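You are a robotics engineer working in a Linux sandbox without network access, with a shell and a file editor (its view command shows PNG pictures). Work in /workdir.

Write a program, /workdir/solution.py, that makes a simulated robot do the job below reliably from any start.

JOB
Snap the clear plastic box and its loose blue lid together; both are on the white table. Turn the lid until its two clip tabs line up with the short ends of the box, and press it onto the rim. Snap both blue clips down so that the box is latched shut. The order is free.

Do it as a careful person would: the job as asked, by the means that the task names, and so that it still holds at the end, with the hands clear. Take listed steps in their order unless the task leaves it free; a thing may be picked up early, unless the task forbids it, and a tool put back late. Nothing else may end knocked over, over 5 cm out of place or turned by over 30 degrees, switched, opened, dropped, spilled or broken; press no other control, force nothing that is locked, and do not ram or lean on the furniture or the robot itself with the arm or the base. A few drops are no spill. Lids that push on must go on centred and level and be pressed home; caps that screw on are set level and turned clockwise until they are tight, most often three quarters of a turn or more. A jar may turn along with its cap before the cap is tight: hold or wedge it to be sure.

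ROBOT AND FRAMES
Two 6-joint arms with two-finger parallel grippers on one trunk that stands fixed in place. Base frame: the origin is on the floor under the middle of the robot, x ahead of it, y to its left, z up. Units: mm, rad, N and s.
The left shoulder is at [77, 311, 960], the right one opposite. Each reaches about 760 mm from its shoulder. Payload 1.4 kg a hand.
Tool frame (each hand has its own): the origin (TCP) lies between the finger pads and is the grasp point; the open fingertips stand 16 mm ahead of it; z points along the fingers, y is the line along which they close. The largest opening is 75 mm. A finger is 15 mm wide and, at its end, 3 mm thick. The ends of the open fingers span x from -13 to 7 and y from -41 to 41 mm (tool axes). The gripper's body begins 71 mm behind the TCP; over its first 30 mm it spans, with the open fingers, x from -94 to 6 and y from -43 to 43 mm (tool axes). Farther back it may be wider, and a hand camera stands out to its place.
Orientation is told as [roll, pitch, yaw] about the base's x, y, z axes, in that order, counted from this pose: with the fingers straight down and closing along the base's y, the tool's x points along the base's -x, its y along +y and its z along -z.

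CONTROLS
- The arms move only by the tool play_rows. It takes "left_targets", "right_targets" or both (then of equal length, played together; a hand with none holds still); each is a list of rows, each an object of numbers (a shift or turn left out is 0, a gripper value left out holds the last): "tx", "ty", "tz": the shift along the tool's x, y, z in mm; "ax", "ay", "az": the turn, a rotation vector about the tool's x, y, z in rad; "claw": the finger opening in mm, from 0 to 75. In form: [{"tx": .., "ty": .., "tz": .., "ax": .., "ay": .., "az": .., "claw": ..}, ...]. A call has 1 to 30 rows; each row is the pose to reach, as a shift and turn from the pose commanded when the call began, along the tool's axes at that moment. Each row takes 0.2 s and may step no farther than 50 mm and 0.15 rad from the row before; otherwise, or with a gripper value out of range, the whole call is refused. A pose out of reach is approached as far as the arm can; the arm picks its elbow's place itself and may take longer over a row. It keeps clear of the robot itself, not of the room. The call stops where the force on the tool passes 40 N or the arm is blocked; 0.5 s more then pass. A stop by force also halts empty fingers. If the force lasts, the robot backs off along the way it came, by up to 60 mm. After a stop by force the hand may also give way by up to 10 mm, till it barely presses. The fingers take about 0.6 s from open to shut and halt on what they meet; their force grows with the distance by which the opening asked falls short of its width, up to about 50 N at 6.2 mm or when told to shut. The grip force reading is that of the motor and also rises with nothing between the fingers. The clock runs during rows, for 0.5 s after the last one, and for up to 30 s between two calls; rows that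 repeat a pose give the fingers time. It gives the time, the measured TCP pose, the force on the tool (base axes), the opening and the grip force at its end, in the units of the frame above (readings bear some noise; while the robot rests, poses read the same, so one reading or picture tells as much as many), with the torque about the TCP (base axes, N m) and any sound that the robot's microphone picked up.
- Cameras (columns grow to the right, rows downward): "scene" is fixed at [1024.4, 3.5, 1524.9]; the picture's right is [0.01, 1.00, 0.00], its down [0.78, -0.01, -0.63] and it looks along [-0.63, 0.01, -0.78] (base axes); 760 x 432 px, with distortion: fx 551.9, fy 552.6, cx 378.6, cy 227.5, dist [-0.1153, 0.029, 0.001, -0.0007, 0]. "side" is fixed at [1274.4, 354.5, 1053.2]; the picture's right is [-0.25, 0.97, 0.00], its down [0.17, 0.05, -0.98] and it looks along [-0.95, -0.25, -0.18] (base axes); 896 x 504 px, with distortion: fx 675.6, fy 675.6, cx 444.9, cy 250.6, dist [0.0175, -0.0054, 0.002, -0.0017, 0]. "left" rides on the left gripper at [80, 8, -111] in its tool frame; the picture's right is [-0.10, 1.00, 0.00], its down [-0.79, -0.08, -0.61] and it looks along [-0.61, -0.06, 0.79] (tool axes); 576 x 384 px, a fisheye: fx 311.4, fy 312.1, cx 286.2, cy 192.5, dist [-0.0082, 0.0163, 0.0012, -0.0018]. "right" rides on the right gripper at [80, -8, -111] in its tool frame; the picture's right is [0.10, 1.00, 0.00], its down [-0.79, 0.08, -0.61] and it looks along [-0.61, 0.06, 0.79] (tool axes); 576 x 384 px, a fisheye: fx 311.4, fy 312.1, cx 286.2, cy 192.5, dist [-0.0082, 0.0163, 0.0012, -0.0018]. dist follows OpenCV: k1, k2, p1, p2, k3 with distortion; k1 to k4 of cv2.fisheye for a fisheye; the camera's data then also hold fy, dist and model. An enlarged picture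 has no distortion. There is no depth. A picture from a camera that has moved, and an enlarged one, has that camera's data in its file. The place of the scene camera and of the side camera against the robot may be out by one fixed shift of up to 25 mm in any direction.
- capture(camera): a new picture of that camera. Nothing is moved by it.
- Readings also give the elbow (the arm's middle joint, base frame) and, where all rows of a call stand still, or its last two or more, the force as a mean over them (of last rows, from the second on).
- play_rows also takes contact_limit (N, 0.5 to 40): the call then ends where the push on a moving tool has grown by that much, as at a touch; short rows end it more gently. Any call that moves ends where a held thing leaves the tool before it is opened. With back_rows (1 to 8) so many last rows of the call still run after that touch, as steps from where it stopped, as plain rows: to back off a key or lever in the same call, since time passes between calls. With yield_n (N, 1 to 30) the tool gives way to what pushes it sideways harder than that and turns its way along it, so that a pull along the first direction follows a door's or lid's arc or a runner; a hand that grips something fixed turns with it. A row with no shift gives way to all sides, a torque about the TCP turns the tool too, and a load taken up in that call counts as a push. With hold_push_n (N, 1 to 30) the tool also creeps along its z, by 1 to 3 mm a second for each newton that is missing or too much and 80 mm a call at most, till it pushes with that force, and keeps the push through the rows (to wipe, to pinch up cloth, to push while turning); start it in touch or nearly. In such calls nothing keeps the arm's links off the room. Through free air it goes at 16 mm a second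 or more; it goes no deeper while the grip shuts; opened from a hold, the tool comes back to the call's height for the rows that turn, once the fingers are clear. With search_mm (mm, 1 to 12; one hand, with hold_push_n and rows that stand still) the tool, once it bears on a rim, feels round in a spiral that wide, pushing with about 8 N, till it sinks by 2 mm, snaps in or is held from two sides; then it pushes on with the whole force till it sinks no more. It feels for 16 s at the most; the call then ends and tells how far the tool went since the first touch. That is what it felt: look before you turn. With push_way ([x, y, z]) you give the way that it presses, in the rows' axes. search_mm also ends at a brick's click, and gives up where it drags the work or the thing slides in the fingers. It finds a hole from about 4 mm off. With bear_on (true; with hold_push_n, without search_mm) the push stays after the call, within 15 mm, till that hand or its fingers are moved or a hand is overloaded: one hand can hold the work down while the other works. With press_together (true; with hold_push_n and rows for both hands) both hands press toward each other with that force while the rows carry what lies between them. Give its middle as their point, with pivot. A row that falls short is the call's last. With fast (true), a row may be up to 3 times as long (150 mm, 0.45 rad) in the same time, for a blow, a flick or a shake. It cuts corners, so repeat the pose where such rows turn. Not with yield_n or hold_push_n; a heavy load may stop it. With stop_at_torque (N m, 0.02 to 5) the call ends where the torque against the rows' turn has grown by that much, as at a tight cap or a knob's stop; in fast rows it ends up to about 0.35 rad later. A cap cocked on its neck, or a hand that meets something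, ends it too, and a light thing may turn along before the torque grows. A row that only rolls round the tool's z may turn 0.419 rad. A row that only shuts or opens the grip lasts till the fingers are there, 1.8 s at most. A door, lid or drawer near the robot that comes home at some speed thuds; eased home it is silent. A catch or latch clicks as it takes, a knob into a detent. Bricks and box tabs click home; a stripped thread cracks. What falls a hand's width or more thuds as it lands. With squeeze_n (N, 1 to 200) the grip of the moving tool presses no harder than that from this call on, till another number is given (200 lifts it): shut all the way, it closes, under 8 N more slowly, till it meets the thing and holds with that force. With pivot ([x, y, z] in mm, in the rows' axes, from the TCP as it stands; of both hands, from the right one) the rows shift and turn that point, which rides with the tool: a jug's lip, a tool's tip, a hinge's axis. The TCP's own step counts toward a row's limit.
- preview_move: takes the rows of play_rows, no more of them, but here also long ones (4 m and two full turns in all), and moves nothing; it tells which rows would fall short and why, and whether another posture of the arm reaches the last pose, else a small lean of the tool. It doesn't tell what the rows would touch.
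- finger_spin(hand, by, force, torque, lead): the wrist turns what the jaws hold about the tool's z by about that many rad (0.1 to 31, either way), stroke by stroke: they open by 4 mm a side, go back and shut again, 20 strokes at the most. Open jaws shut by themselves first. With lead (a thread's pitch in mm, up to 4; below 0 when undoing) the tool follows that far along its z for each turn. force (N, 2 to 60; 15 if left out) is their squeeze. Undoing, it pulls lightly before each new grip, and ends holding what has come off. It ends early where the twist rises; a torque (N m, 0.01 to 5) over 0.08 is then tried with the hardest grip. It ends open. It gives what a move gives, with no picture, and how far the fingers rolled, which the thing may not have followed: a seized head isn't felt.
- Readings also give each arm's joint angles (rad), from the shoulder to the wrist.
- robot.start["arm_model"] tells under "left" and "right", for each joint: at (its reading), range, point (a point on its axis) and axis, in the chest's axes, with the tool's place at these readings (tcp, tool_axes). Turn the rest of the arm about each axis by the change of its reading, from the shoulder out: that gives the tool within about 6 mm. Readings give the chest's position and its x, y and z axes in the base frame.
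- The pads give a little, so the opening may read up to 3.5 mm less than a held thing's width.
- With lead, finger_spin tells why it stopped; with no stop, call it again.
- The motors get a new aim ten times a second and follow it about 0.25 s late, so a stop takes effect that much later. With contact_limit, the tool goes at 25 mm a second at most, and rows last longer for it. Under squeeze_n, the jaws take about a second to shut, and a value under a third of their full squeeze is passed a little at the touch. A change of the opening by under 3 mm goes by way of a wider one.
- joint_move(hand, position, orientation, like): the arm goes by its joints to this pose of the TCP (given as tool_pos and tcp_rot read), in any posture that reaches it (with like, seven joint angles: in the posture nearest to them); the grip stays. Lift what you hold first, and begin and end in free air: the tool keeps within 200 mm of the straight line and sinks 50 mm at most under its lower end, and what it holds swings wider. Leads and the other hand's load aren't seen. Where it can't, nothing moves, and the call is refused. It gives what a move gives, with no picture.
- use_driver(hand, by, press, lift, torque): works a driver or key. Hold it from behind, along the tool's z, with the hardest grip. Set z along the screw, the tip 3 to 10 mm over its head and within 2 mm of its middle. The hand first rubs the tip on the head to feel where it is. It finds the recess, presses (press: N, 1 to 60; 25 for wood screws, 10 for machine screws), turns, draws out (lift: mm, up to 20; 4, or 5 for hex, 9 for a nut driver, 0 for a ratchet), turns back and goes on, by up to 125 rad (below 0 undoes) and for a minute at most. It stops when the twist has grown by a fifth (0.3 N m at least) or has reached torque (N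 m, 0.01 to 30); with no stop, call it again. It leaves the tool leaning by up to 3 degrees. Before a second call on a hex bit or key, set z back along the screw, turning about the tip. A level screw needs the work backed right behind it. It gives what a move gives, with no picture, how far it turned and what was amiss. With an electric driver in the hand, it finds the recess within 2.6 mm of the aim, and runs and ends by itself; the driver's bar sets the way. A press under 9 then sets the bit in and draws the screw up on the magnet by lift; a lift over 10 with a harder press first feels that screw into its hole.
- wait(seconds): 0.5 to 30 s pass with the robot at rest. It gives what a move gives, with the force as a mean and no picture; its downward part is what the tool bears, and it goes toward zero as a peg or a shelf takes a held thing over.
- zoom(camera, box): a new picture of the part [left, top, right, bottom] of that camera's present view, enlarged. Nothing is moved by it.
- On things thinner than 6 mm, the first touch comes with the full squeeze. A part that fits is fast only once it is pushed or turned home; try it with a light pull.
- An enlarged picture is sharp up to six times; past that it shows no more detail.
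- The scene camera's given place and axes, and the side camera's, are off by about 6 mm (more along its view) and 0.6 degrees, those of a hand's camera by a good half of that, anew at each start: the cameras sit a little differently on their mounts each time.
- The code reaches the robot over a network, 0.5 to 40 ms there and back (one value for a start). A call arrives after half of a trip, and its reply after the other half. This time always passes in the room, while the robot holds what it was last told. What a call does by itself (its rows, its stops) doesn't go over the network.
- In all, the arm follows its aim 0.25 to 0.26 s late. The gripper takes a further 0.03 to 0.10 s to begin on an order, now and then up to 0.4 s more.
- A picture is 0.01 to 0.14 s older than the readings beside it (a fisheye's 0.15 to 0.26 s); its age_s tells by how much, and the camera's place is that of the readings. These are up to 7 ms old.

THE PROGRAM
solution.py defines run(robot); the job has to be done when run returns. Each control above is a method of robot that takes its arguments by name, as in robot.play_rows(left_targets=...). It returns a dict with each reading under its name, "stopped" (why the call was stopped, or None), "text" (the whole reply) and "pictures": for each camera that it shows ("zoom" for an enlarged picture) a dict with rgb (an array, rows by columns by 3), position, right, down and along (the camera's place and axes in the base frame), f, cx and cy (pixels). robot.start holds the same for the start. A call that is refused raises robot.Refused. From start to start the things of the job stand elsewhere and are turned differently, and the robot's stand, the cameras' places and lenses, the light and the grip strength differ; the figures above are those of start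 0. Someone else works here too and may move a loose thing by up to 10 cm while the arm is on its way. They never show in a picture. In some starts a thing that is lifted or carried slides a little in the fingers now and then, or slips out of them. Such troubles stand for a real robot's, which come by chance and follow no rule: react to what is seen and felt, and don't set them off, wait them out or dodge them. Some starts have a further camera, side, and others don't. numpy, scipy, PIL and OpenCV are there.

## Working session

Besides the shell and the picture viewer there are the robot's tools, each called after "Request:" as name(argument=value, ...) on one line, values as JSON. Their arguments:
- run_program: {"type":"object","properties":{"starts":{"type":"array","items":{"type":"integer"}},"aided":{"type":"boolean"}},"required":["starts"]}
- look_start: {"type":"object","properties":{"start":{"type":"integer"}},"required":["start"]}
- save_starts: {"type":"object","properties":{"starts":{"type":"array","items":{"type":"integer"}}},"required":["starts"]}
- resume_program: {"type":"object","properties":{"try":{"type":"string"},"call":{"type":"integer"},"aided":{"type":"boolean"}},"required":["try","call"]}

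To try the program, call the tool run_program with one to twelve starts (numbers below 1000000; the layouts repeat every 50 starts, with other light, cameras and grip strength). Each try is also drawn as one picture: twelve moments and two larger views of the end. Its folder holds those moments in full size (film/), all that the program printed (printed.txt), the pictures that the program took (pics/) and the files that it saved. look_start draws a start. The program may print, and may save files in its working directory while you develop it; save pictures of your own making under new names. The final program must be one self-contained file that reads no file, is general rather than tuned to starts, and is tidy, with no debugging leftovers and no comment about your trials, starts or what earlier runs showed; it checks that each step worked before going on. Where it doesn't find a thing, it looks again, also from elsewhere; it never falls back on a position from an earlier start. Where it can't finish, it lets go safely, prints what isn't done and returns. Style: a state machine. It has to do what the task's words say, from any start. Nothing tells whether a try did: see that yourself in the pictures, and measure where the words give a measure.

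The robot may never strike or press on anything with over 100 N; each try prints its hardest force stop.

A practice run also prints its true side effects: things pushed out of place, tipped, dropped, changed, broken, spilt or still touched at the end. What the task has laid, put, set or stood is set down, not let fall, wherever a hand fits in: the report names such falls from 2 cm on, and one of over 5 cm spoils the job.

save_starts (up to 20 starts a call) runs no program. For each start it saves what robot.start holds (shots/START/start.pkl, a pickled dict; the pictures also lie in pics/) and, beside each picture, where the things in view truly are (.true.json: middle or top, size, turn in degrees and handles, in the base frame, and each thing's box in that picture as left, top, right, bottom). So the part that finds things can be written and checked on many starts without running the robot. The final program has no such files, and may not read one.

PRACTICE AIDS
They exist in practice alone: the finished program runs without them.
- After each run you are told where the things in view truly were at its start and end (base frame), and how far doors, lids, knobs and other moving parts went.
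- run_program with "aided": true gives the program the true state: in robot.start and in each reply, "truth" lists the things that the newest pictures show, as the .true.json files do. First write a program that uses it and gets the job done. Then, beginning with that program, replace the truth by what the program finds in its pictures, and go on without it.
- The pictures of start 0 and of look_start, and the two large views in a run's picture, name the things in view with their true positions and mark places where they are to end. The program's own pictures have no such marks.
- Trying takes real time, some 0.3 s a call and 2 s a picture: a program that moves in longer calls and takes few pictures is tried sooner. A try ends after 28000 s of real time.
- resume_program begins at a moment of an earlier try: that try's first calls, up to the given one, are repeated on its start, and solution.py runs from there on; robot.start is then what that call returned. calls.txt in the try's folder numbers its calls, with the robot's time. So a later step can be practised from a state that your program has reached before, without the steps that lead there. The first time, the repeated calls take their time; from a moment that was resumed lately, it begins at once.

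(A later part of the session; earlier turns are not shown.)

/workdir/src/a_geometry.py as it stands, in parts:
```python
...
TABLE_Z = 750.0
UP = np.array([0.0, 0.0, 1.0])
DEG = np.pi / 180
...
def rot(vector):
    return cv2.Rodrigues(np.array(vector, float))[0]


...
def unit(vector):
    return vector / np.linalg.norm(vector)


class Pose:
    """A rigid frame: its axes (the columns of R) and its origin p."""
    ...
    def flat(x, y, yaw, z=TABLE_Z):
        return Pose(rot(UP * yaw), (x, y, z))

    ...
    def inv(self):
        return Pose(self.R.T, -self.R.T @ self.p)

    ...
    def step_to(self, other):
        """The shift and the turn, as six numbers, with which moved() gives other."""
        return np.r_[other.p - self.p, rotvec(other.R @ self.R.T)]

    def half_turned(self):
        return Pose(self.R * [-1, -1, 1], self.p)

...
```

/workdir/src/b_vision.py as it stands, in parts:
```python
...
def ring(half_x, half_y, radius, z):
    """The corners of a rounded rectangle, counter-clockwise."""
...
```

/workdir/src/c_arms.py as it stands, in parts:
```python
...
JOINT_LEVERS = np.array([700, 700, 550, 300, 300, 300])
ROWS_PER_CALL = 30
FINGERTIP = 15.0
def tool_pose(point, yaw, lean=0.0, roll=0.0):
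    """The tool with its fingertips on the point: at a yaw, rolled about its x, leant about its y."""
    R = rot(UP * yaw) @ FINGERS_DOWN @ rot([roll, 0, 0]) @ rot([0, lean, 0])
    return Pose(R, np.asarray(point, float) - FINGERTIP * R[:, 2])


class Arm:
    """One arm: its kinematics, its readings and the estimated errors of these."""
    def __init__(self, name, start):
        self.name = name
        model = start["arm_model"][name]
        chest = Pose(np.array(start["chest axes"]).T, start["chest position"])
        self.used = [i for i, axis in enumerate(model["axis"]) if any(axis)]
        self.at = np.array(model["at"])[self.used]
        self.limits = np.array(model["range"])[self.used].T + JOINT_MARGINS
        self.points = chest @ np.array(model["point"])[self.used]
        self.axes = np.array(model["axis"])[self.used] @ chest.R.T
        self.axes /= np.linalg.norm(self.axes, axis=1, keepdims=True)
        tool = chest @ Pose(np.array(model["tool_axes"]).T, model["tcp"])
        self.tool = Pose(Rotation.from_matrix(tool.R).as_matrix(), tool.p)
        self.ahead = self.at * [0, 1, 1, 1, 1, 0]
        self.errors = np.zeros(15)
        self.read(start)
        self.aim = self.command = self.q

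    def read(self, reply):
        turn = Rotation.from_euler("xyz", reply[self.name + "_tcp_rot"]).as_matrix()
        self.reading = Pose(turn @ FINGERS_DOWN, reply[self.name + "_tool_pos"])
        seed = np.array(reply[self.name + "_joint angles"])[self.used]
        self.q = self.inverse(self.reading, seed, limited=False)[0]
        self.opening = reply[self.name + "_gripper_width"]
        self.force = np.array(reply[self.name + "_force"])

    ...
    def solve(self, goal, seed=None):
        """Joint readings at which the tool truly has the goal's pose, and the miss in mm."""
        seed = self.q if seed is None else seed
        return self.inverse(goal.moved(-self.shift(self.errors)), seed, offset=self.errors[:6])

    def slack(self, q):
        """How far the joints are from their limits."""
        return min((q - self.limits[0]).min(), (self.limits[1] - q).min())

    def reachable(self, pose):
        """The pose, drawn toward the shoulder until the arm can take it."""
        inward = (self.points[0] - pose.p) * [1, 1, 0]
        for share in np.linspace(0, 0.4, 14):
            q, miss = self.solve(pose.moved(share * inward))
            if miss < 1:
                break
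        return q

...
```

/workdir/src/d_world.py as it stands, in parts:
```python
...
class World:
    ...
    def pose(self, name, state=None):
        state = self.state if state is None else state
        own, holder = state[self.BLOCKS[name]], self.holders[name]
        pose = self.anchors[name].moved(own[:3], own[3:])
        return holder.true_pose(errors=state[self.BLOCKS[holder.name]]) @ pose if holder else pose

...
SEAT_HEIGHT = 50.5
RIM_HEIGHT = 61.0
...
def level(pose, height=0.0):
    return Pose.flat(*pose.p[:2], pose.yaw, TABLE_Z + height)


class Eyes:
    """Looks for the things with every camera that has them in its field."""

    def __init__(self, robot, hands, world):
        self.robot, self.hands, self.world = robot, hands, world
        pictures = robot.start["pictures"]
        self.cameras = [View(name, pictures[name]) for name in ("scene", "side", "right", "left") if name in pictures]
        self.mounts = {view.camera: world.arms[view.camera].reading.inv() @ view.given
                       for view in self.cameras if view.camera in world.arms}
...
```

```bash
cd /workdir; ls -d runs/026*; grep -v '^  plan' runs/026_start0/log.txt | cut -c1-230 | head -40; echo; grep -v '^  plan' runs/026_start11/log.txt | cut -c1-230 | head -48
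```

```text
runs/026_start0
runs/026_start11
runs/026_start2
runs/026_start5
  look [1.2, 5] ['box', 'lid'] 12.7s l*:sc 1.04/0.91 [1] l:si 1.10/0.99 [0] l:ri 0.59/0.94 [4] l:le 1.06/1.00 [2] b*:sc 1.00/0.98 [0] b:si 0.79/0.94 [1] b:ri 0.50/0.76 [1] b:le 0.41/1.00 [1]
     est lid [568.4 -51.5 749.9] y-89.8 t0.1 | box [635.1 161.  750.1] y-2.0 t0.0
     TRUE l 98.6 | lid [570.0, -50.0] y-90.0 t0 [750.0, 767.0] | lidded [637.0, 162.0] y178.0 t0 [750.0, 811.0] | r 98.6
SURVEY [16.6, 7]
  look [17.6, 12] ['box', 'lid'] 3.8s l:sc 0.99/0.94 [3] l:si 1.09/0.99 [1] l:ri 0.98/0.98 [1] l:le 1.08/0.98 [3] b:sc 1.01/1.00 [2] b:si 0.87/1.00 [3] b:ri 0.59/0.81 [2] b:le 0.90/1.00 [5]
     est lid [567.7 -52.9 749.9] y-90.0 t0.1 | box [634.9 159.4 750.1] y-2.3 t0.0
     TRUE l 98.6 | lid [570.0, -50.0] y-90.0 t0 [750.0, 767.0] | lidded [637.0, 162.0] y178.0 t0 [750.0, 811.0] | r 98.6
MOVE_BOX [17.6, 12]
  look [41.9, 20] ['box'] 2.5s b:sc 0.97/1.00 [1] b:si 0.88/1.00 [2] b:ri 0.61/0.79 [8] b:le 0.99/1.00 [2]
     est lid [567.  -52.  749.9] y-90.0 t0.1 | box [634.2 160.4 750.1] y-2.3 t0.1
     TRUE l 98.6 | lid [570.0, -50.0] y-90.0 t0 [750.0, 767.0] | lidded [637.0, 162.0] y178.0 t0 [750.0, 811.0] | r 98.6
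  grip left 0.0 -> 7.4 tip [554.9 164.5 788.2] F [ 0.2 -0.7  0.3]
   TEXT [54.0, 26] ['stopped in row 8 (left hand): the held thing left the tool; the commanded pose is now the measured one']
RECOVER [54.0, 26]
SURVEY [72.1, 35]
  look [73.1, 40] ['box', 'lid'] 4.4s l:sc 0.98/0.93 [1] l:si 1.09/0.98 [1] l:ri 0.97/0.99 [1] l:le 1.05/0.95 [1] b:sc 1.01/1.00 [0] b:si 0.86/1.00 [1] b:ri 0.59/0.75 [2] b:le 0.90/0.99 [3]
     est lid [565.8 -53.5 749.9] y-90.0 t0.1 | box [630.3 162.  750. ] y-2.3 t0.0
     TRUE l 98.6 | lid [570.0, -50.0] y-90.0 t0 [750.0, 767.0] | lidded [634.0, 165.0] y178.0 t0 [750.0, 811.0] | r 98.6
MOVE_BOX [73.1, 40]
  look [99.8, 52] ['box'] 5.1s b:sc 0.52/0.45 b:si 0.32/0.31 b:ri 0.24/0.28 b:le 0.29/0.30 b*:sc 1.22/0.99 [2] b:si 0.98/0.97 [1] b:ri 0.48/0.71 [1] b:le 1.04/1.00 [1]
     est lid [565.8 -53.4 749.9] y-90.0 t0.1 | box [697.6 172.7 750. ] y-1.8 t0.1
     TRUE l 98.6 | lid [570.0, -50.0] y-90.0 t0 [750.0, 767.0] | lidded [702.0, 176.0] y178.0 t0 [750.0, 811.0] | r 98.6
SURVEY [117.8, 56]
  look [118.9, 61] ['box', 'lid'] 4.1s l:sc 0.98/0.93 [0] l:si 1.09/0.99 [0] l:ri 1.00/0.99 [1] l:le 1.07/0.99 [1] b:sc 1.02/1.00 [1] b:si 1.02/1.00 [2] b:ri 0.49/0.73 [1] b:le 0.86/0.95 [1]
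     est lid [565.8 -53.4 749.9] y-90.0 t0.1 | box [697.8 172.9 750. ] y-1.9 t0.0
     TRUE l 98.6 | lid [570.0, -50.0] y-90.0 t0 [750.0, 767.0] | lidded [702.0, 176.0] y178.0 t0 [750.0, 811.0] | r 98.6
MOVE_BOX [118.9, 61]
SURVEY [118.9, 61]
  look [130.5, 66] ['box', 'lid'] 4.0s l:sc 0.98/0.93 [0] l:si 1.09/0.99 [0] l:ri 1.00/0.98 [0] l:le 1.06/0.98 [1] b:sc 1.01/1.00 [0] b:si 1.02/1.00 [1] b:ri 0.50/0.75 [1] b:le 0.85/0.94 [1]
     est lid [565.8 -53.4 749.9] y-90.0 t0.1 | box [697.9 173.  750. ] y-1.9 t0.0
     TRUE l 98.6 | lid [570.0, -50.0] y-90.0 t0 [750.0, 767.0] | lidded [702.0, 176.0] y178.0 t0 [750.0, 811.0] | r 98.6
MOVE_BOX [130.5, 66]
SURVEY [130.5, 66]
  look [142.4, 71] ['box', 'lid'] 3.5s l:sc 0.99/0.94 [0] l:si 1.09/0.99 [1] l:ri 1.00/0.98 [0] l:le 1.08/1.00 [1] b:sc 1.17/0.99 [7] b:si 1.02/1.00 [2] b:ri 0.50/0.74 [1] b:le 0.86/0.95 [1]
     est lid [565.8 -53.4 749.9] y-90.0 t0.1 | box [697.9 173.  750. ] y-1.9 t0.1
     TRUE l 98.6 | lid [570.0, -50.0] y-90.0 t0 [750.0, 767.0] | lidded [702.0, 176.0] y178.0 t0 [750.0, 811.0] | r 98.6
MOVE_BOX [142.4, 71]
SURVEY [142.4, 71]
  look [152.1, 76] ['box', 'lid'] 3.3s l:sc 0.98/0.93 [0] l:si 1.09/0.98 [0] l:ri 1.00/0.99 [0] l:le 1.08/1.00 [1] b:sc 1.18/1.00 [4] b:si 1.02/1.00 [2] b:ri 0.51/0.76 [1] b:le 0.86/0.95 [1]
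     est lid [565.8 -53.3 749.9] y-90.0 t0.1 | box [697.8 173.1 750. ] y-1.9 t0.1

  look [1.2, 5] ['box', 'lid'] 12.7s l*:sc 1.05/1.00 [0] l:si 1.03/0.93 [0] l:ri 0.60/0.89 [4] l:le 1.07/0.99 [1] b*:sc 1.07/0.98 [1] b:si 0.79/0.84 [1] b:ri 0.96/0.97 [1] b:le 0.59/1.00 [3]
     est lid [469.6 -57.3 750. ] y-90.0 t0.0 | box [431. 220. 750.] y19.0 t0.0
     TRUE l 98.6 | lid [470.0, -50.0] y-90.0 t0 [750.0, 767.0] | lidded [431.0, 227.0] y19.0 t0 [750.0, 811.0] | r 98.6
SURVEY [16.5, 7]
  look [17.6, 12] ['box', 'lid'] 3.1s l:sc 1.06/0.99 [1] l:si 1.10/0.99 [1] l:ri 1.00/1.00 [2] l:le 1.05/0.98 [2] b:sc 1.01/0.99 [2] b:si 0.91/0.96 [3] b:ri 0.68/0.90 [2] b:le 1.02/1.00 [4]
     est lid [469.6 -56.6 749.9] y-90.0 t0.0 | box [431.1 220.9 750.1] y19.0 t0.1
     TRUE l 98.6 | lid [470.0, -50.0] y-90.0 t0 [750.0, 767.0] | lidded [431.0, 227.0] y19.0 t0 [750.0, 811.0] | r 98.6
MOVE_LID [17.6, 12]
  look [32.7, 20] ['lid'] 2.0s l:sc 1.00/0.97 [2] l:si 1.09/0.99 [1] l:ri 0.64/0.99 [3] l:le 0.98/0.99 [2]
     est lid [469.6 -55.8 749.9] y-90.0 t0.1 | box [430.7 221.5 750.1] y19.1 t0.1
     TRUE l 98.6 | lid [470.0, -50.0] y-90.0 t0 [750.0, 767.0] | lidded [431.0, 227.0] y19.0 t0 [750.0, 811.0] | r 98.6
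  grip right 0.0 -> 10.6 tip [425.9 -55.7 764. ] F [-1.2 -0.7  3.6]
   TEXT [43.9, 26] ['stopped in row 10 (right hand): the held thing left the tool; the commanded pose is now the measured one']
RECOVER [43.9, 26]
SURVEY [61.0, 35]
  look [62.0, 40] ['box', 'lid'] 3.6s l:sc 1.09/0.99 [7] l:si 1.10/0.99 [0] l:ri 1.04/0.98 [0] l:le 1.07/0.98 [4] b:sc 1.02/1.00 [1] b:si 0.91/0.97 [1] b:ri 0.70/0.89 [2] b:le 1.02/1.00 [5]
     est lid [516.1 -75.4 750. ] y-88.9 t0.0 | box [441.3 215.8 750.1] y19.2 t0.1
     TRUE l 97.8 | lid [505.0, -64.0] y-89.0 t0 [750.0, 767.0] | lidded [431.0, 227.0] y19.0 t0 [750.0, 811.0] | r 97.8
MOVE_LID [62.0, 40]
  look [77.8, 48] ['lid'] 2.3s l:sc 0.96/0.99 [1] l:si 1.08/0.97 [1] l:ri 0.59/1.00 [2] l:le 0.97/0.95 [2]
     est lid [516.1 -75.3 750. ] y-88.9 t0.1 | box [441.2 215.8 750.1] y19.2 t0.1
     TRUE l 97.8 | lid [505.0, -64.0] y-89.0 t0 [750.0, 767.0] | lidded [431.0, 227.0] y19.0 t0 [750.0, 811.0] | r 97.8
  grip right 0.0 -> 10.9 tip [472.8 -75.6 764.1] F [-2.  -1.8  2.8]
   TEXT [88.0, 54] ['stopped in row 6 (right hand): the held thing left the tool; the commanded pose is now the measured one']
RECOVER [88.0, 54]
SURVEY [105.4, 63]
  look [106.4, 68] ['box', 'lid'] 3.6s l:sc 1.09/0.99 [13] l:si 1.04/0.94 [0] l:ri 1.02/0.97 [1] l:le 1.06/0.98 [3] b:sc 1.00/0.98 [0] b:si 0.91/0.97 [1] b:ri 0.72/0.89 [1] b:le 1.02/1.00 [1]
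     est lid [533.  -79.  749.9] y-88.5 t0.0 | box [447.6 210.8 750.1] y19.3 t0.1
     TRUE l 96.9 | lid [515.0, -63.0] y-89.0 t0 [750.0, 767.0] | lidded [431.0, 227.0] y19.0 t0 [750.0, 811.0] | r 96.9
MOVE_LID [106.4, 68]
  look [122.5, 76] ['lid'] 2.0s l:sc 0.96/0.99 [2] l:si 0.99/0.89 [1] l:ri 0.59/0.99 [1] l:le 0.93/0.94 [2]
     est lid [533.  -78.8 749.9] y-88.5 t0.1 | box [447.5 210.8 750.1] y19.3 t0.1
     TRUE l 96.9 | lid [515.0, -63.0] y-89.0 t0 [750.0, 767.0] | lidded [431.0, 227.0] y19.0 t0 [750.0, 811.0] | r 96.9
  grip right 0.0 -> 10.8 tip [489.5 -79.9 763.4] F [ 0.3 -0.4  2.9]
  grip right 26.0 -> 25.8 tip [ 530.7 -104.8  764.5] F [-4.3 -3.2  0.8]
SURVEY [149.1, 90]
  look [150.1, 95] ['box', 'lid'] 4.2s l:sc 1.10/0.99 [1] l:si 1.06/0.96 [1] l:ri 0.98/0.97 [1] l:le 1.02/0.96 [2] b:sc 1.01/0.99 [1] b:si 0.84/0.88 [2] b:ri 0.82/0.90 [1] b:le 1.02/1.00 [1]
     est lid [ 571.5 -104.7  750. ] y-89.7 t0.0 | box [447.8 210.7 750.1] y19.3 t0.1
     TRUE l 97.0 | lid [553.0, -88.0] y-90.0 t0 [750.0, 767.0] | lidded [431.0, 227.0] y19.0 t0 [750.0, 811.0] | r 96.7
MOVE_BOX [150.1, 95]
  look [170.0, 103] ['box'] 2.7s b:sc 0.66/0.99 [1] b:si 0.77/0.92 [2] b:ri 0.84/0.94 [4] b:le 1.00/1.00 [2]
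     est lid [ 571.5 -104.7  750. ] y-89.7 t0.0 | box [447.7 210.8 750.1] y19.3 t0.1
     TRUE l 97.0 | lid [553.0, -88.0] y-90.0 t0 [750.0, 767.0] | lidded [431.0, 227.0] y19.0 t0 [750.0, 811.0] | r 96.7
  grip left 0.0 -> 8.6 tip [516.8 237.1 790.1] F [-2.3 -0.7  1.3]
  grip left 30.0 -> 30.0 tip [452.3 103.2 790. ] F [-0.4  0.2  0.9]
SURVEY [202.6, 116]
  look [203.6, 121] ['box', 'lid'] 4.3s l:sc 1.05/0.98 [1] l:si 0.97/0.88 [1] l:ri 0.97/0.98 [1] l:le 0.56/0.85 [3] b:sc 1.02/1.00 [1] b:si 0.66/0.96 [2] b:ri 0.99/0.99 [1] b:le 0.71/0.99 [1]
     est lid [ 571.  -104.4  749.9] y-89.7 t0.1 | box [459.7  26.3 750.2] y95.3 t0.1
```

View /workdir/runs/026_start0/film.png

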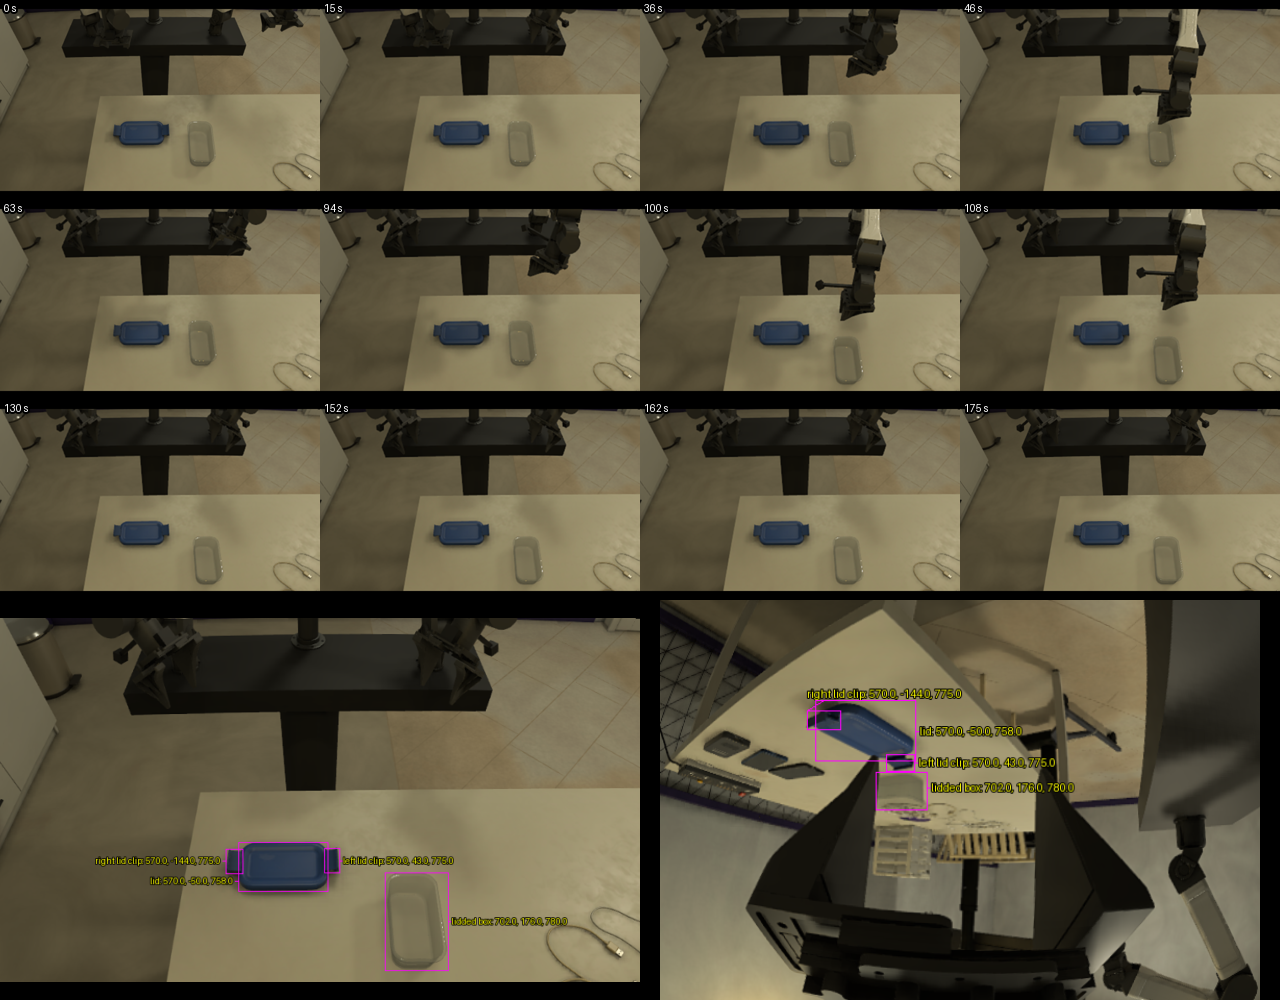

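```bash
cd /workdir; cp -r src src_v1
cat > src/e_plan.py <<'E'
# ---------------------------------------------------------------- planning

WORK_PLACE = Pose.flat(455, 25, 90 * DEG)
LID_PLACES = [Pose.flat(x, y, yaw * DEG) for x, y, yaw in (
    (575, -105, 90), (485, -135, 0), (590, 150, 90), (490, 190, 0), (580, 20, 90))]
BOX_PLACES = [Pose.flat(x, y, 90 * DEG) for x, y in ((455, 170), (455, -90))]
SAFE_AREA = np.array([[430, -125], [650, 330]])
OTHER = {"lid": "box", "box": "lid"}
HOVER = 45.0
LIFT = {"lid": 12.0, "box": 7.0}
OPENING = {"lid": 32.0, "box": 36.0}
SQUEEZE = {"lid": 200, "box": 15}
WIDTHS = {"lid": (6.0, 18.0), "box": (1.5, 16.0)}
BLOCKS = {"lid": (((85, 49, 17), 29), ((103, 22, 35), 0)), "box": (((81.5, 45.5, RIM_HEIGHT), 26),)}
HAND = np.array([(x, side * y, z) for side in (1, -1) for xs, y, z in (
    ((-10, 6), 21, 15), ((-22, 0, 20), 32, -15), ((-35, 0, 35), 44, -45), ((-94, -40, 30), 43, -71), ((100,), 20, -95))
    for x in xs])
SKIRT_EDGE = np.array([0.0, -46.4, 0.0])
HOOK_TILT = 20.0

Move = collections.namedtuple("Move", "name arm start goal grip tipping")


def gap(name, pose, points):
    """The least distance of the points from the thing."""
    local, distances = pose.inv() @ points, []
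    for (half_x, half_y, height), radius in BLOCKS[name]:
        beyond = np.maximum(np.abs(local[:, :2]) - [half_x - radius, half_y - radius], 0)
        beside = np.maximum(np.linalg.norm(beyond, axis=1) - radius, 0)
        distances.append(np.hypot(beside, np.maximum(local[:, 2] - height, 0)).min())
    return min(distances)


def footprint(name):
    points = np.vstack([ring(x, y, radius, 0) for (x, y, _), radius in BLOCKS[name]])
    return np.vstack([points + share * (np.roll(points, 1, axis=0) - points) for share in (0, 0.25, 0.5, 0.75)])


FOOTPRINTS = {name: footprint(name) for name in BLOCKS}


def gap_between(name, pose, other):
    """The distance of the thing from the other one, seen from above."""
    return gap(OTHER[name], level(other), (pose @ FOOTPRINTS[name]) * [1, 1, 0])


def between(start, goal, share):
    step = share * start.step_to(goal)
    return start.moved(step[:3], step[3:])


def nearest_turn(goal, pose):
    """Both things look the same after half a turn: the goal in the way that is nearer to the pose."""
    return goal if goal.R[:, 0] @ pose.R[:, 0] >= 0 else goal.half_turned()


def is_near(pose, place, limits):
    """Whether the pose is within that many mm along x and y, and degrees, of the place."""
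    step = place.step_to(nearest_turn(level(pose), place))
    return (np.abs(step[[0, 1, 5]]) < np.multiply(limits, [1, 1, DEG])).all()


def is_safe(point, start):
    """Whether the point is well on the table, or no farther out than the start."""
    low, high = np.minimum(SAFE_AREA[0], start[:2]), np.maximum(SAFE_AREA[1], start[:2])
    return ((point[:2] >= low) & (point[:2] <= high)).all()


def hooking(box, offset, depth, tilt):
    """The lid tilted over the box, its lower long edge that far outside the rim and that deep past it."""
    R = rot([tilt * DEG, 0, 0])
    return level(box) @ Pose(R, [0, -45.25 - offset, RIM_HEIGHT - depth] - R @ SKIRT_EDGE)


def route(name, start, goal, other):
    """The thing's poses from the start to the goal: just off the table and round the other thing, or else over it.

    With no other thing, the lid is on the box and both slide along the table."""
    if other is None:
        return [start, start, between(start, goal, 0.5), goal]
    first, last = start.moved(UP * LIFT[name]), goal.moved(UP * LIFT[name])
    across = np.cross(UP, unit(goal.p - start.p + 1e-6))
    turn = level(start).step_to(level(goal))[3:]
    least = np.clip(gap_between(name, start, other), 0.1, 6)
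    for aside, early in itertools.product((0, 40, -40, 80, -80, 120, -120), (0, -0.5, 0.5)):
        via = between(first, last, 0.5).moved(aside * across, early * turn)
        if is_safe(via.p, start.p) and all(gap_between(name, between(via, end, share), other) >= least
                                           for end in (first, last) for share in (0, 0.2, 0.4, 0.6, 0.8)):
            return [start, first, via, last, goal]
    height = BLOCKS[OTHER[name]][-1][0][2] + 18
    high = [level(pose, height) for pose in (start, between(start, goal, 0.5), goal)]
    if goal.p[2] > TABLE_Z + 1:
        high[-1] = hooking(goal, 10, -12, HOOK_TILT)
    return [start, first, *high, goal]


def grips(name):
    """Ways to pinch the lid's rim or the box's wall on the -y side or the -x end, in the thing's frame.

    A hand that slants across the wall reaches farther, and its pinch tips the thing. Gives each
    tipping with a list of costs and tool poses."""
    leans = (0, -10, 10, -18, 18, -26, -34)
    if name == "lid":
        walls, depth, pivot_z, taper = ((180, 43.3, (0, -20, 20, -38, 38)),), 12.5, 12.5, 0.0
    else:
        walls, depth, pivot_z, taper = ((180, 41, (0, -20, 20, -38, 38)), (90, 77, (0,))), 42.0, 55.0, 7 * DEG
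        leans += (-44,)
    for (turn, reach, alongs), slant in itertools.product(walls, (0, 14, 28)):
        wall, pivot, R = Pose.flat(0, 0, turn * DEG, 0), np.array([0, reach, pivot_z]), rot([-slant * DEG, 0, 0])
        yield wall @ Pose(R, pivot - R @ pivot) @ wall.inv(), [
            (abs(lean) / 10 + abs(along) / 12 + reach / 36 + slant / 3,
             wall @ tool_pose([along, reach, depth], flip, lean * DEG, taper * np.cos(flip)))
            for flip, lean, along in itertools.product((0, np.pi), leans, alongs)]


GRIPS = {name: list(grips(name)) for name in BLOCKS}


def is_clear(name, pose, tool, other):
    """Whether the hand that holds the thing keeps off the table and off the other thing."""
    points = tool @ HAND
    beside = other is not None and gap_between(name, pose, other) > 0
    return points[:, 2].min() > TABLE_Z - 3 and not (beside and gap(OTHER[name], other, points) < 8)


def effort(arm, tools):
    """How awkward it is for the arm to go through the tool poses; infinite if it can't."""
    if any(arm.is_too_far(tool) for tool in tools):
        return np.inf
    path = [arm.ahead]
    for tool in tools:
        q, miss = arm.solve(tool, path[-1])
        if miss > 0.5:
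            return np.inf
        path.append(q)
    return 15 * max(0.0, 0.2 - min(arm.slack(q) for q in path[1:])) + 0.4 * np.abs(path[1] - arm.q).max()


def plan_move(arms, name, pose, goal, other):
    """The best arm and grip with which the thing can be taken to the goal, or None."""
    options = []
    for start, end in itertools.product((pose, pose.half_turned()), (goal, goal.half_turned())):
        turn = abs(level(start).step_to(level(end))[5])
        if turn < 125 * DEG:
            for tipping, ways in GRIPS[name]:
                if tipping.tilt == 0 or is_on_table(pose):
                    poses = route(name, start @ tipping, end, other)
                    options += [(cost + turn - ((start @ grip).p[2] - start.p[2]) / 12, poses,
                                 Move(name, None, start, end, grip, tipping)) for cost, grip in ways]
    best, best_cost = None, np.inf
    for cost, poses, move in sorted(options, key=lambda option: option[0]):
        if cost > best_cost:
            break
        tools = [step @ move.grip for step in poses]
        ends = [tools[0].moved(HOVER * pose.R[:, 2]), *tools, tools[-1].moved(UP * 25)]
        if all(arm.is_too_far(ends[0]) for arm in arms):
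            continue
        if all(is_clear(name, step, tool, other) for step, tool in zip(poses, tools)):
            for arm in arms:
                total = cost + effort(arm, ends)
                if total < best_cost:
                    best, best_cost = move._replace(arm=arm), total
    return best


def plan_shift(arms, name, pose, places, other):
    """A move to the first free place to which the thing can be taken, or None."""
    for place in places:
        if not is_near(pose, place, (20, 20, 12)) and (other is None or gap_between(name, place, other) > 12):
            move = plan_move(arms, name, pose, place, other)
            if move:
                return move
    return None


def stages(pose, goal):
    """The goal, and places on the way to it for when one grip doesn't reach that far."""
    goal = nearest_turn(goal, pose)
    return [goal] + [Pose(between(pose, goal, turned).R, between(pose, goal, moved).p)
                     for moved, turned in ((1, 0.5), (0.6, 0.6), (0.6, 0), (0.35, 0))]


def plan_next(arms, lid, box):
    """The next move toward having the lid on the box at the work place, or None."""
    def onto(place):
        return plan_move(arms, "lid", lid, level(place, SEAT_HEIGHT), place)

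    def move_box(places):
        return plan_shift(arms, "box", box, places, lid) if is_on_table(lid) else None

    def move_lid():
        return plan_shift(arms, "lid", lid, LID_PLACES + stages(level(lid), LID_PLACES[0])[1:], box)

    if is_near(box, WORK_PLACE, (32, 45, 15)) or not is_on_table(lid):
        return onto(box) or move_lid() or move_box(BOX_PLACES)
    if gap_between("lid", lid, WORK_PLACE) > 15 and onto(WORK_PLACE):
        return move_box(stages(box, WORK_PLACE)) or (move_lid() if gap_between("lid", lid, box) < 80 else None)
    return move_lid() or move_box(BOX_PLACES + stages(box, WORK_PLACE))


def free_places(name, pose, other):
    """Places on the table near the pose where the thing can be put down, the nearest first."""
    for distance, angle in itertools.product((0, 40, 80, 120, 160), np.arange(0, 360, 30) * DEG):
        place = level(pose).moved(distance * np.array([np.cos(angle), np.sin(angle), 0]))
        if is_safe(place.p, pose.p) and gap_between(name, place, other) > 20:
            yield place


def watching(arm, target):
    """The joint readings at which the hand is out of the way and its camera faces the target."""
    tip = np.array([270.0, np.sign(arm.points[0][1]) * 260, 930])
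    heading = np.arctan2(*(target - tip)[1::-1])
    return arm.solve(tool_pose(tip, heading, -38 * DEG), arm.ahead)[0]


def plan_press(arms, lid):
    """The arm and the tool pose with which to press on the lid's middle, or None."""
    middle, options = lid @ (UP * 12.5), []
    for arm, lean in itertools.product(arms, (0, 10, 20, 30)):
        way = middle - arm.points[0]
        tool = tool_pose(middle, np.arctan2(way[1], way[0]), -lean * DEG)
        cost = effort(arm, [tool.moved(UP * HOVER), tool]) + lean / 10 + np.linalg.norm(way) / 100
        options += [(cost, arm, tool)] if cost < np.inf else []
    return min(options, key=lambda option: option[0])[1:] if options else None


def at_clips(arms, lid, out, up):
    """For each arm, the tool pose with its fingertips that far out from the lid's middle and above its foot."""
    lid = nearest_turn(level(lid, SEAT_HEIGHT), WORK_PLACE)
    return {arm: tool_pose(lid @ [end * out, 0, up], lid.yaw - 90 * DEG, -10 * DEG, end * 30 * DEG)
            for arm, end in zip(arms, (1, -1))}


def reaches_clips(arms, lid):
    corners = [at_clips(arms, lid, out, up) for out, up in ((97, 58), (85, 3), (110, 35))]
    return all(effort(arm, [tools[arm] for tools in corners]) < np.inf for arm in arms)


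E
python3 - <<'E'
def sub(f,a,b,n=1):
    s=open(f).read(); assert a in s,(f,a); open(f,'w').write(s.replace(a,b,n))
c='src/c_arms.py'
sub(c,'''    def reachable(self, pose):''','''    def is_too_far(self, pose):
        """A quick test that rules out poses whose wrist lies well beyond the arm's length."""
        wrist = pose.p - self.hand_length * pose.R[:, 2]
        return np.linalg.norm(wrist - self.points[0] - 40 * UP) > ARM_LENGTH

    def reachable(self, pose):''')
sub(c,'''        self.errors = np.zeros(15)
''','''        self.hand_length = np.linalg.norm(self.tool.p - self.points[3])
        self.errors = np.zeros(15)
''')
sub(c,'ROWS_PER_CALL = 30','ARM_LENGTH = 570.0\nROWS_PER_CALL = 30')
d='src/d_world.py'
sub(d,'''class Eyes:''','''def is_on_table(pose):
    return abs(pose.p[2] - TABLE_Z) < 3 and pose.tilt < 3 * DEG


class Eyes:''')
E
cat > dev/mc.py <<'E'
exec(open('/workdir/dev/lib.py').read())
import sys
rng=np.random.default_rng(int(sys.argv[1])); N=int(sys.argv[2])
def show(p): return f'({p.p[0]:.0f},{p.p[1]:.0f},{p.yaw/DEG:.0f})'
fails=0
for k in range(N):
    s,T=start(int(rng.integers(35))); arms=[Arm(n,s) for n in('left','right')]
    for a in arms:
        a.errors[:6]=rng.normal(size=6)*np.array([.7,1,1,3,2,2])*DEG; a.q=watching(a,WORK_PLACE.p)
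    when=rng.integers(3); out=[]; t=time.process_time(); front=T['lid'].p[0]-190; right=T['lid'].p[1]-200; ok=False
    for step in range(8):
        if step==when:
            for _ in range(50):
                n=rng.choice(['lid','box']); an=rng.uniform(0,7); p=T[n].moved(rng.uniform(50,100)*np.array([np.cos(an),np.sin(an),0]),UP*rng.normal()*0.3*rng.integers(2))
                F=p@FOOTPRINTS[n]
                if gap_between(n,p,T[OTHER[n]])>3 and F[:,0].min()>front-10 and F[:,1].min()>right-10: T[n]=p; out.append(f'[{n} pushed {show(p)}]'); break
        m=plan_next(arms,T['lid'],T['box'])
        if m is None: break
        R=route(m.name,m.start@m.tipping,m.goal,T[OTHER[m.name]])
        out.append(f"{m.name}/{m.arm.name[0]}{' tip%.0f'%(m.tipping.tilt/DEG) if m.tipping.tilt>0.01 else ''}{' HIGH' if len(R)>5 and m.goal.p[2]<751 else ''}>{show(m.goal)}")
        if m.goal.p[2]>751:
            if step<when: when=step+1; out.pop(); continue
            ok=True; out.append('' if reaches_clips(arms,m.goal) else 'NOCLIP'); out.append('' if plan_press(arms,m.goal) else 'NOPRESS'); break
        T[m.name]=m.goal
    fails+=not ok
    print('ok  ' if ok else 'FAIL',f'{time.process_time()-t:.0f}s',' '.join(out),'' if ok else f"lid{show(T['lid'])} box{show(T['box'])}",flush=True)
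print(fails,'of',N)
E
(python3 dev/mc.py 1 40 > /tmp/m1.txt 2>&1 & python3 dev/mc.py 2 40 > /tmp/m2.txt 2>&1; wait); cat /tmp/m1.txt /tmp/m2.txt
```

```text
ok   4s lid/r>(575,-105,-90) [lid pushed (479,-130,-90)] lid/r>(575,-105,-90) box/l>(455,25,-90) lid/r>(455,25,-90)   
ok   3s lid/r>(575,-105,-90) box/l>(455,25,-90) [box pushed (501,103,-75)] box/l>(455,25,-90) lid/r>(455,25,-90)   
ok   4s lid/r>(575,-105,-90) box/l>(455,25,-90) [lid pushed (665,-91,-92)] lid/r tip14>(575,-105,-90) lid/r>(455,25,-90)   
ok   2s box/l>(455,25,-90) [box pushed (436,94,-90)] box/l>(455,25,-90) lid/r>(455,25,-90)   
ok   3s box/l>(455,25,-90) [lid pushed (625,-19,-90)] lid/r tip14>(575,-105,-90) lid/r>(455,25,-90)   
ok   3s lid/r>(575,-105,-90) box/l>(455,25,-90) [box pushed (406,-58,-106)] box/r>(455,25,-90) lid/r>(455,25,-90)   
ok   3s box/l>(455,25,-90) [lid pushed (600,-92,-90)] lid/r>(455,25,-90)   
ok   3s lid/r>(575,-105,-90) [box pushed (645,137,44)] box/l>(455,25,90) lid/r>(455,25,-90)   
ok   8s lid/r>(485,-135,-180) lid/r>(575,-105,-135) [box pushed (640,117,-70)] box/l>(455,25,-90) lid/r>(455,25,-90)   
ok   4s [box pushed (505,338,17)] lid/r>(575,-105,-90) box/l>(455,25,-90) lid/r>(455,25,-90)   
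ok   3s [lid pushed (586,-106,-90)] box/l>(455,25,-90) lid/r>(455,25,-90)   
ok   4s lid/r>(575,-105,-90) box/l>(455,25,-90) [box pushed (506,77,-90)] box/l>(455,25,-90) lid/r>(455,25,-90)   
ok   3s lid/r>(575,-105,-90) [box pushed (423,232,-171)] box/l>(455,25,-90) lid/r>(455,25,-90)   
ok   3s [lid pushed (428,-67,-90)] lid/r>(575,-105,-90) box/l>(455,25,-90) lid/r>(455,25,-90)   
ok   2s lid/r>(575,-105,-90) [lid pushed (518,-175,-90)] box/l>(455,25,-90) lid/r>(455,25,-90)   
ok   4s [lid pushed (527,39,-87)] lid/r>(575,-105,-90) box/l>(455,25,-90) lid/r>(455,25,-90)   
ok   3s box/l>(455,25,-90) [lid pushed (566,-108,-73)] lid/r>(455,25,-90)   
ok   4s lid/r>(575,-105,-90) [lid pushed (553,-44,-90)] lid/r>(575,-105,-90) box/l>(455,25,-90) lid/r>(455,25,-90)   
ok   4s lid/r>(575,-105,-90) box/l>(455,25,-90) [box pushed (465,124,-90)] box/l>(455,25,-90) lid/r>(455,25,-90)   
ok   3s lid/r>(575,-105,-90) box/l>(455,25,-90) [box pushed (366,10,-90)] box/r>(455,25,-90) lid/r>(455,25,-90)   
ok   3s lid/r>(575,-105,-90) [box pushed (484,156,124)] box/l>(455,25,-90) lid/r>(455,25,-90)   
ok   2s [box pushed (614,348,104)] lid/r>(575,-105,-90) box/l>(455,25,-90) lid/r>(455,25,-90)   
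ok   6s lid/r>(575,-105,-90) box/l>(455,25,-90) [lid pushed (639,-96,-90)] lid/r tip14>(575,-105,-90) lid/r>(455,25,-90)   
ok   3s [box pushed (541,166,-16)] lid/r>(575,-105,-90) box/l>(455,25,-90) lid/r>(455,25,-90)   
ok   7s lid/r>(575,-105,-90) box/l>(455,25,-90) [lid pushed (631,-115,-90)] lid/r tip14>(575,-105,-90) lid/r>(455,25,-90)   
ok   2s lid/r>(575,-105,-90) [box pushed (678,286,108)] box/l>(455,25,-90) lid/r>(455,25,-90)   
ok   4s lid/r>(575,-105,-90) box/l>(455,25,-90) [lid pushed (622,-79,-90)] lid/r tip14>(575,-105,-90) lid/r>(455,25,-90)   
ok   3s [box pushed (574,207,-150)] box/l>(455,25,90) lid/r>(455,25,-90)   
ok   2s lid/r>(575,-105,-90) box/l>(455,25,-90) [box pushed (462,-36,-90)] box/r>(455,25,-90) lid/r>(455,25,-90)   
ok   3s lid/r>(575,-105,-90) [box pushed (609,259,70)] box/l>(455,25,-90) lid/r>(455,25,-90)   
ok   2s lid/r>(575,-105,-90) [box pushed (625,212,66)] box/l>(455,25,-90) lid/r>(455,25,-90)   
ok   5s box/l>(455,25,-90) [lid pushed (620,-87,-90)] lid/r tip14>(575,-105,-90) lid/r>(455,25,-90)   
ok   2s lid/r>(575,-105,-90) box/l>(455,25,-90) [box pushed (499,84,-126)] box/l>(455,25,-90) lid/r>(455,25,-90)   
ok   2s lid/r>(575,-105,-90) [lid pushed (550,-49,-81)] lid/r>(575,-105,-90) box/l>(455,25,-90) lid/r>(455,25,-90)   
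ok   4s lid/r>(575,-105,-90) box/l tip14>(455,25,-90) [box pushed (421,85,-90)] box/l>(455,25,-90) lid/r>(455,25,-90)   
ok   3s [lid pushed (599,-43,-90)] box/l>(455,25,-90) lid/l>(455,25,-90)   
ok   6s lid/r>(575,-105,-90) [lid pushed (626,-95,-74)] lid/r tip14>(575,-105,-90) box/l>(455,25,-90) lid/r>(455,25,-90)   
ok   4s [box pushed (515,170,49)] lid/r>(575,-105,-90) box/l>(455,25,-90) lid/r>(455,25,-90)   
ok   4s [box pushed (443,168,-32)] lid/r>(575,-105,-90) box/l>(455,25,-90) lid/r>(455,25,-90)   
ok   3s lid/r>(575,-105,-90) box/l>(455,25,-90) [lid pushed (661,-71,-90)] lid/r tip14>(575,-105,-90) lid/r>(455,25,-90)   
0 of 40
ok   2s [box pushed (430,298,-162)] lid/r>(575,-105,-90) box/l>(455,25,-90) lid/r>(455,25,-90)   
ok   5s lid/r>(575,-105,-90) box/l>(455,25,-90) [box pushed (382,47,-75)] box/l>(455,25,-90) lid/r>(455,25,-90)   
ok   5s lid/r>(575,-105,-90) box/l>(455,25,-90) [box pushed (408,-49,-95)] box/l>(455,25,-90) lid/r>(455,25,-90)   
ok   2s [lid pushed (541,-120,-112)] box/l>(455,25,-90) lid/r>(455,25,-90)   
ok   4s [lid pushed (488,-58,-90)] lid/r>(575,-105,-90) box/l tip14>(455,25,-90) lid/r>(455,25,-90)   
ok   2s box/l>(455,25,-90) [lid pushed (567,-145,-90)] lid/r>(455,25,-90)   
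ok   3s lid/r>(575,-105,-90) box/l>(455,25,90) [lid pushed (644,-64,-90)] lid/r tip14>(575,-105,-90) lid/r>(455,25,-90)   
ok   3s [lid pushed (617,-29,-90)] lid/r tip14>(575,-105,-90) box/l>(455,25,-90) lid/r>(455,25,-90)   
ok   3s lid/r>(575,-105,-90) box/l>(455,25,-90) [box pushed (390,-48,-90)] box/r>(455,25,-90) lid/r>(455,25,-90)   
ok   3s lid/r>(575,-105,-90) box/l>(455,25,-90) [lid pushed (630,-111,-70)] lid/r tip14>(575,-105,-90) lid/r>(455,25,-90)   
ok   2s [lid pushed (547,-14,-90)] lid/r>(575,-105,-90) box/l>(455,25,-90) lid/r>(455,25,-90)   
ok   2s [box pushed (563,179,32)] lid/r>(575,-105,-90) box/l>(455,25,90) lid/r>(455,25,-90)   
ok   1s lid/r>(575,-105,-90) [box pushed (522,387,135)] box/l>(455,25,-90) lid/r>(455,25,-90)   
ok   3s box/l>(455,25,-90) [lid pushed (622,-32,-90)] lid/r tip14>(575,-105,-90) lid/r>(455,25,-90)   
ok   4s box/l>(455,25,-90) [lid pushed (607,-92,-83)] lid/r>(575,-105,-90) lid/r>(455,25,-90)   
ok   5s lid/r>(575,-105,-90) box/l>(455,25,-90) [lid pushed (625,-42,-94)] lid/r tip14>(575,-105,-90) lid/r>(455,25,-90)   
ok   2s [lid pushed (439,-126,-85)] lid/r>(575,-105,-90) box/l>(455,25,-90) lid/r>(455,25,-90)   
ok   10s lid/r>(575,-105,-90) box/l>(455,25,-90) [box pushed (461,-30,-100)] box/l>(455,25,-90) lid/r>(455,25,-90)   
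ok   4s lid/r>(575,-105,-90) box/l>(455,25,-90) [box pushed (395,14,-90)] box/l>(455,25,-90) lid/r>(455,25,-90)   
ok   4s [lid pushed (550,-43,-37)] lid/r tip14>(575,-105,-90) box/l>(455,25,-90) lid/r>(455,25,-90)   
ok   5s box/l>(455,25,-90) [lid pushed (608,-85,-85)] lid/r tip14>(575,-105,-90) lid/r>(455,25,-90)   
ok   3s lid/r>(575,-105,-90) box/l tip14>(455,25,-90) [box pushed (509,106,-72)] box/l>(455,25,-90) lid/r>(455,25,-90)   
ok   2s box/l>(455,25,-90) [box pushed (430,-22,-87)] box/l>(455,25,-90) lid/r>(455,25,-90)   
ok   3s [lid pushed (502,-4,-90)] lid/r>(575,-105,-90) box/l>(455,25,-90) lid/r>(455,25,-90)   
ok   3s lid/r>(575,-105,-90) box/l>(455,25,-90) [box pushed (366,1,-85)] box/l>(455,25,-90) lid/r>(455,25,-90)   
ok   2s [box pushed (643,225,178)] box/l>(455,25,-90) lid/r>(455,25,-90)   
ok   3s lid/r>(575,-105,-90) [box pushed (681,60,81)] box/l>(455,25,-90) lid/r>(455,25,-90)   
ok   6s box/l>(455,25,-90) [lid pushed (606,-103,-86)] lid/r tip14>(575,-105,-90) lid/r>(455,25,-90)   
ok   5s lid/r>(575,-105,-90) box/l>(455,25,-90) [box pushed (495,59,-95)] box/l>(455,25,-90) lid/r>(455,25,-90)   
ok   2s lid/r>(575,-105,-90) box/l>(455,25,-90) [lid pushed (522,-144,-108)] lid/r>(455,25,-90)   
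ok   2s box/l>(455,25,-90) [box pushed (434,-43,-90)] box/r>(455,25,-90) lid/r>(455,25,-90)   
ok   1s [box pushed (459,214,20)] lid/r>(575,-105,-90) box/l>(455,25,-90) lid/r>(455,25,-90)   
ok   1s [lid pushed (492,3,-78)] lid/r>(575,-105,-90) box/l>(455,25,-90) lid/r>(455,25,-90)   
ok   3s [box pushed (552,324,27)] lid/r>(575,-105,-90) box/l>(455,25,-90) lid/r>(455,25,-90)   
ok   7s [lid pushed (537,-183,-44)] lid/r>(575,-105,-90) box/l>(455,25,-90) lid/r>(455,25,-90)   
ok   8s lid/r>(575,-105,-90) [lid pushed (574,-23,-88)] lid/r tip14>(575,-105,-90) box/l>(455,25,-90) lid/r>(455,25,-90)   
ok   3s box/l>(455,25,-90) [lid pushed (587,-124,-90)] lid/r>(455,25,-90)   
ok   5s lid/r>(575,-105,-90) box/l>(455,25,-90) [box pushed (508,81,-127)] box/l>(455,25,-90) lid/r>(455,25,-90)   
ok   4s [lid pushed (482,-28,-90)] lid/r>(575,-105,-90) box/l>(455,25,-90) lid/r>(455,25,-90)   
ok   7s lid/r>(485,-135,-180) lid/r>(575,-105,-135) [lid pushed (548,-178,-135)] box/l>(455,25,-90) lid/r>(455,25,-90)   
0 of 40
```

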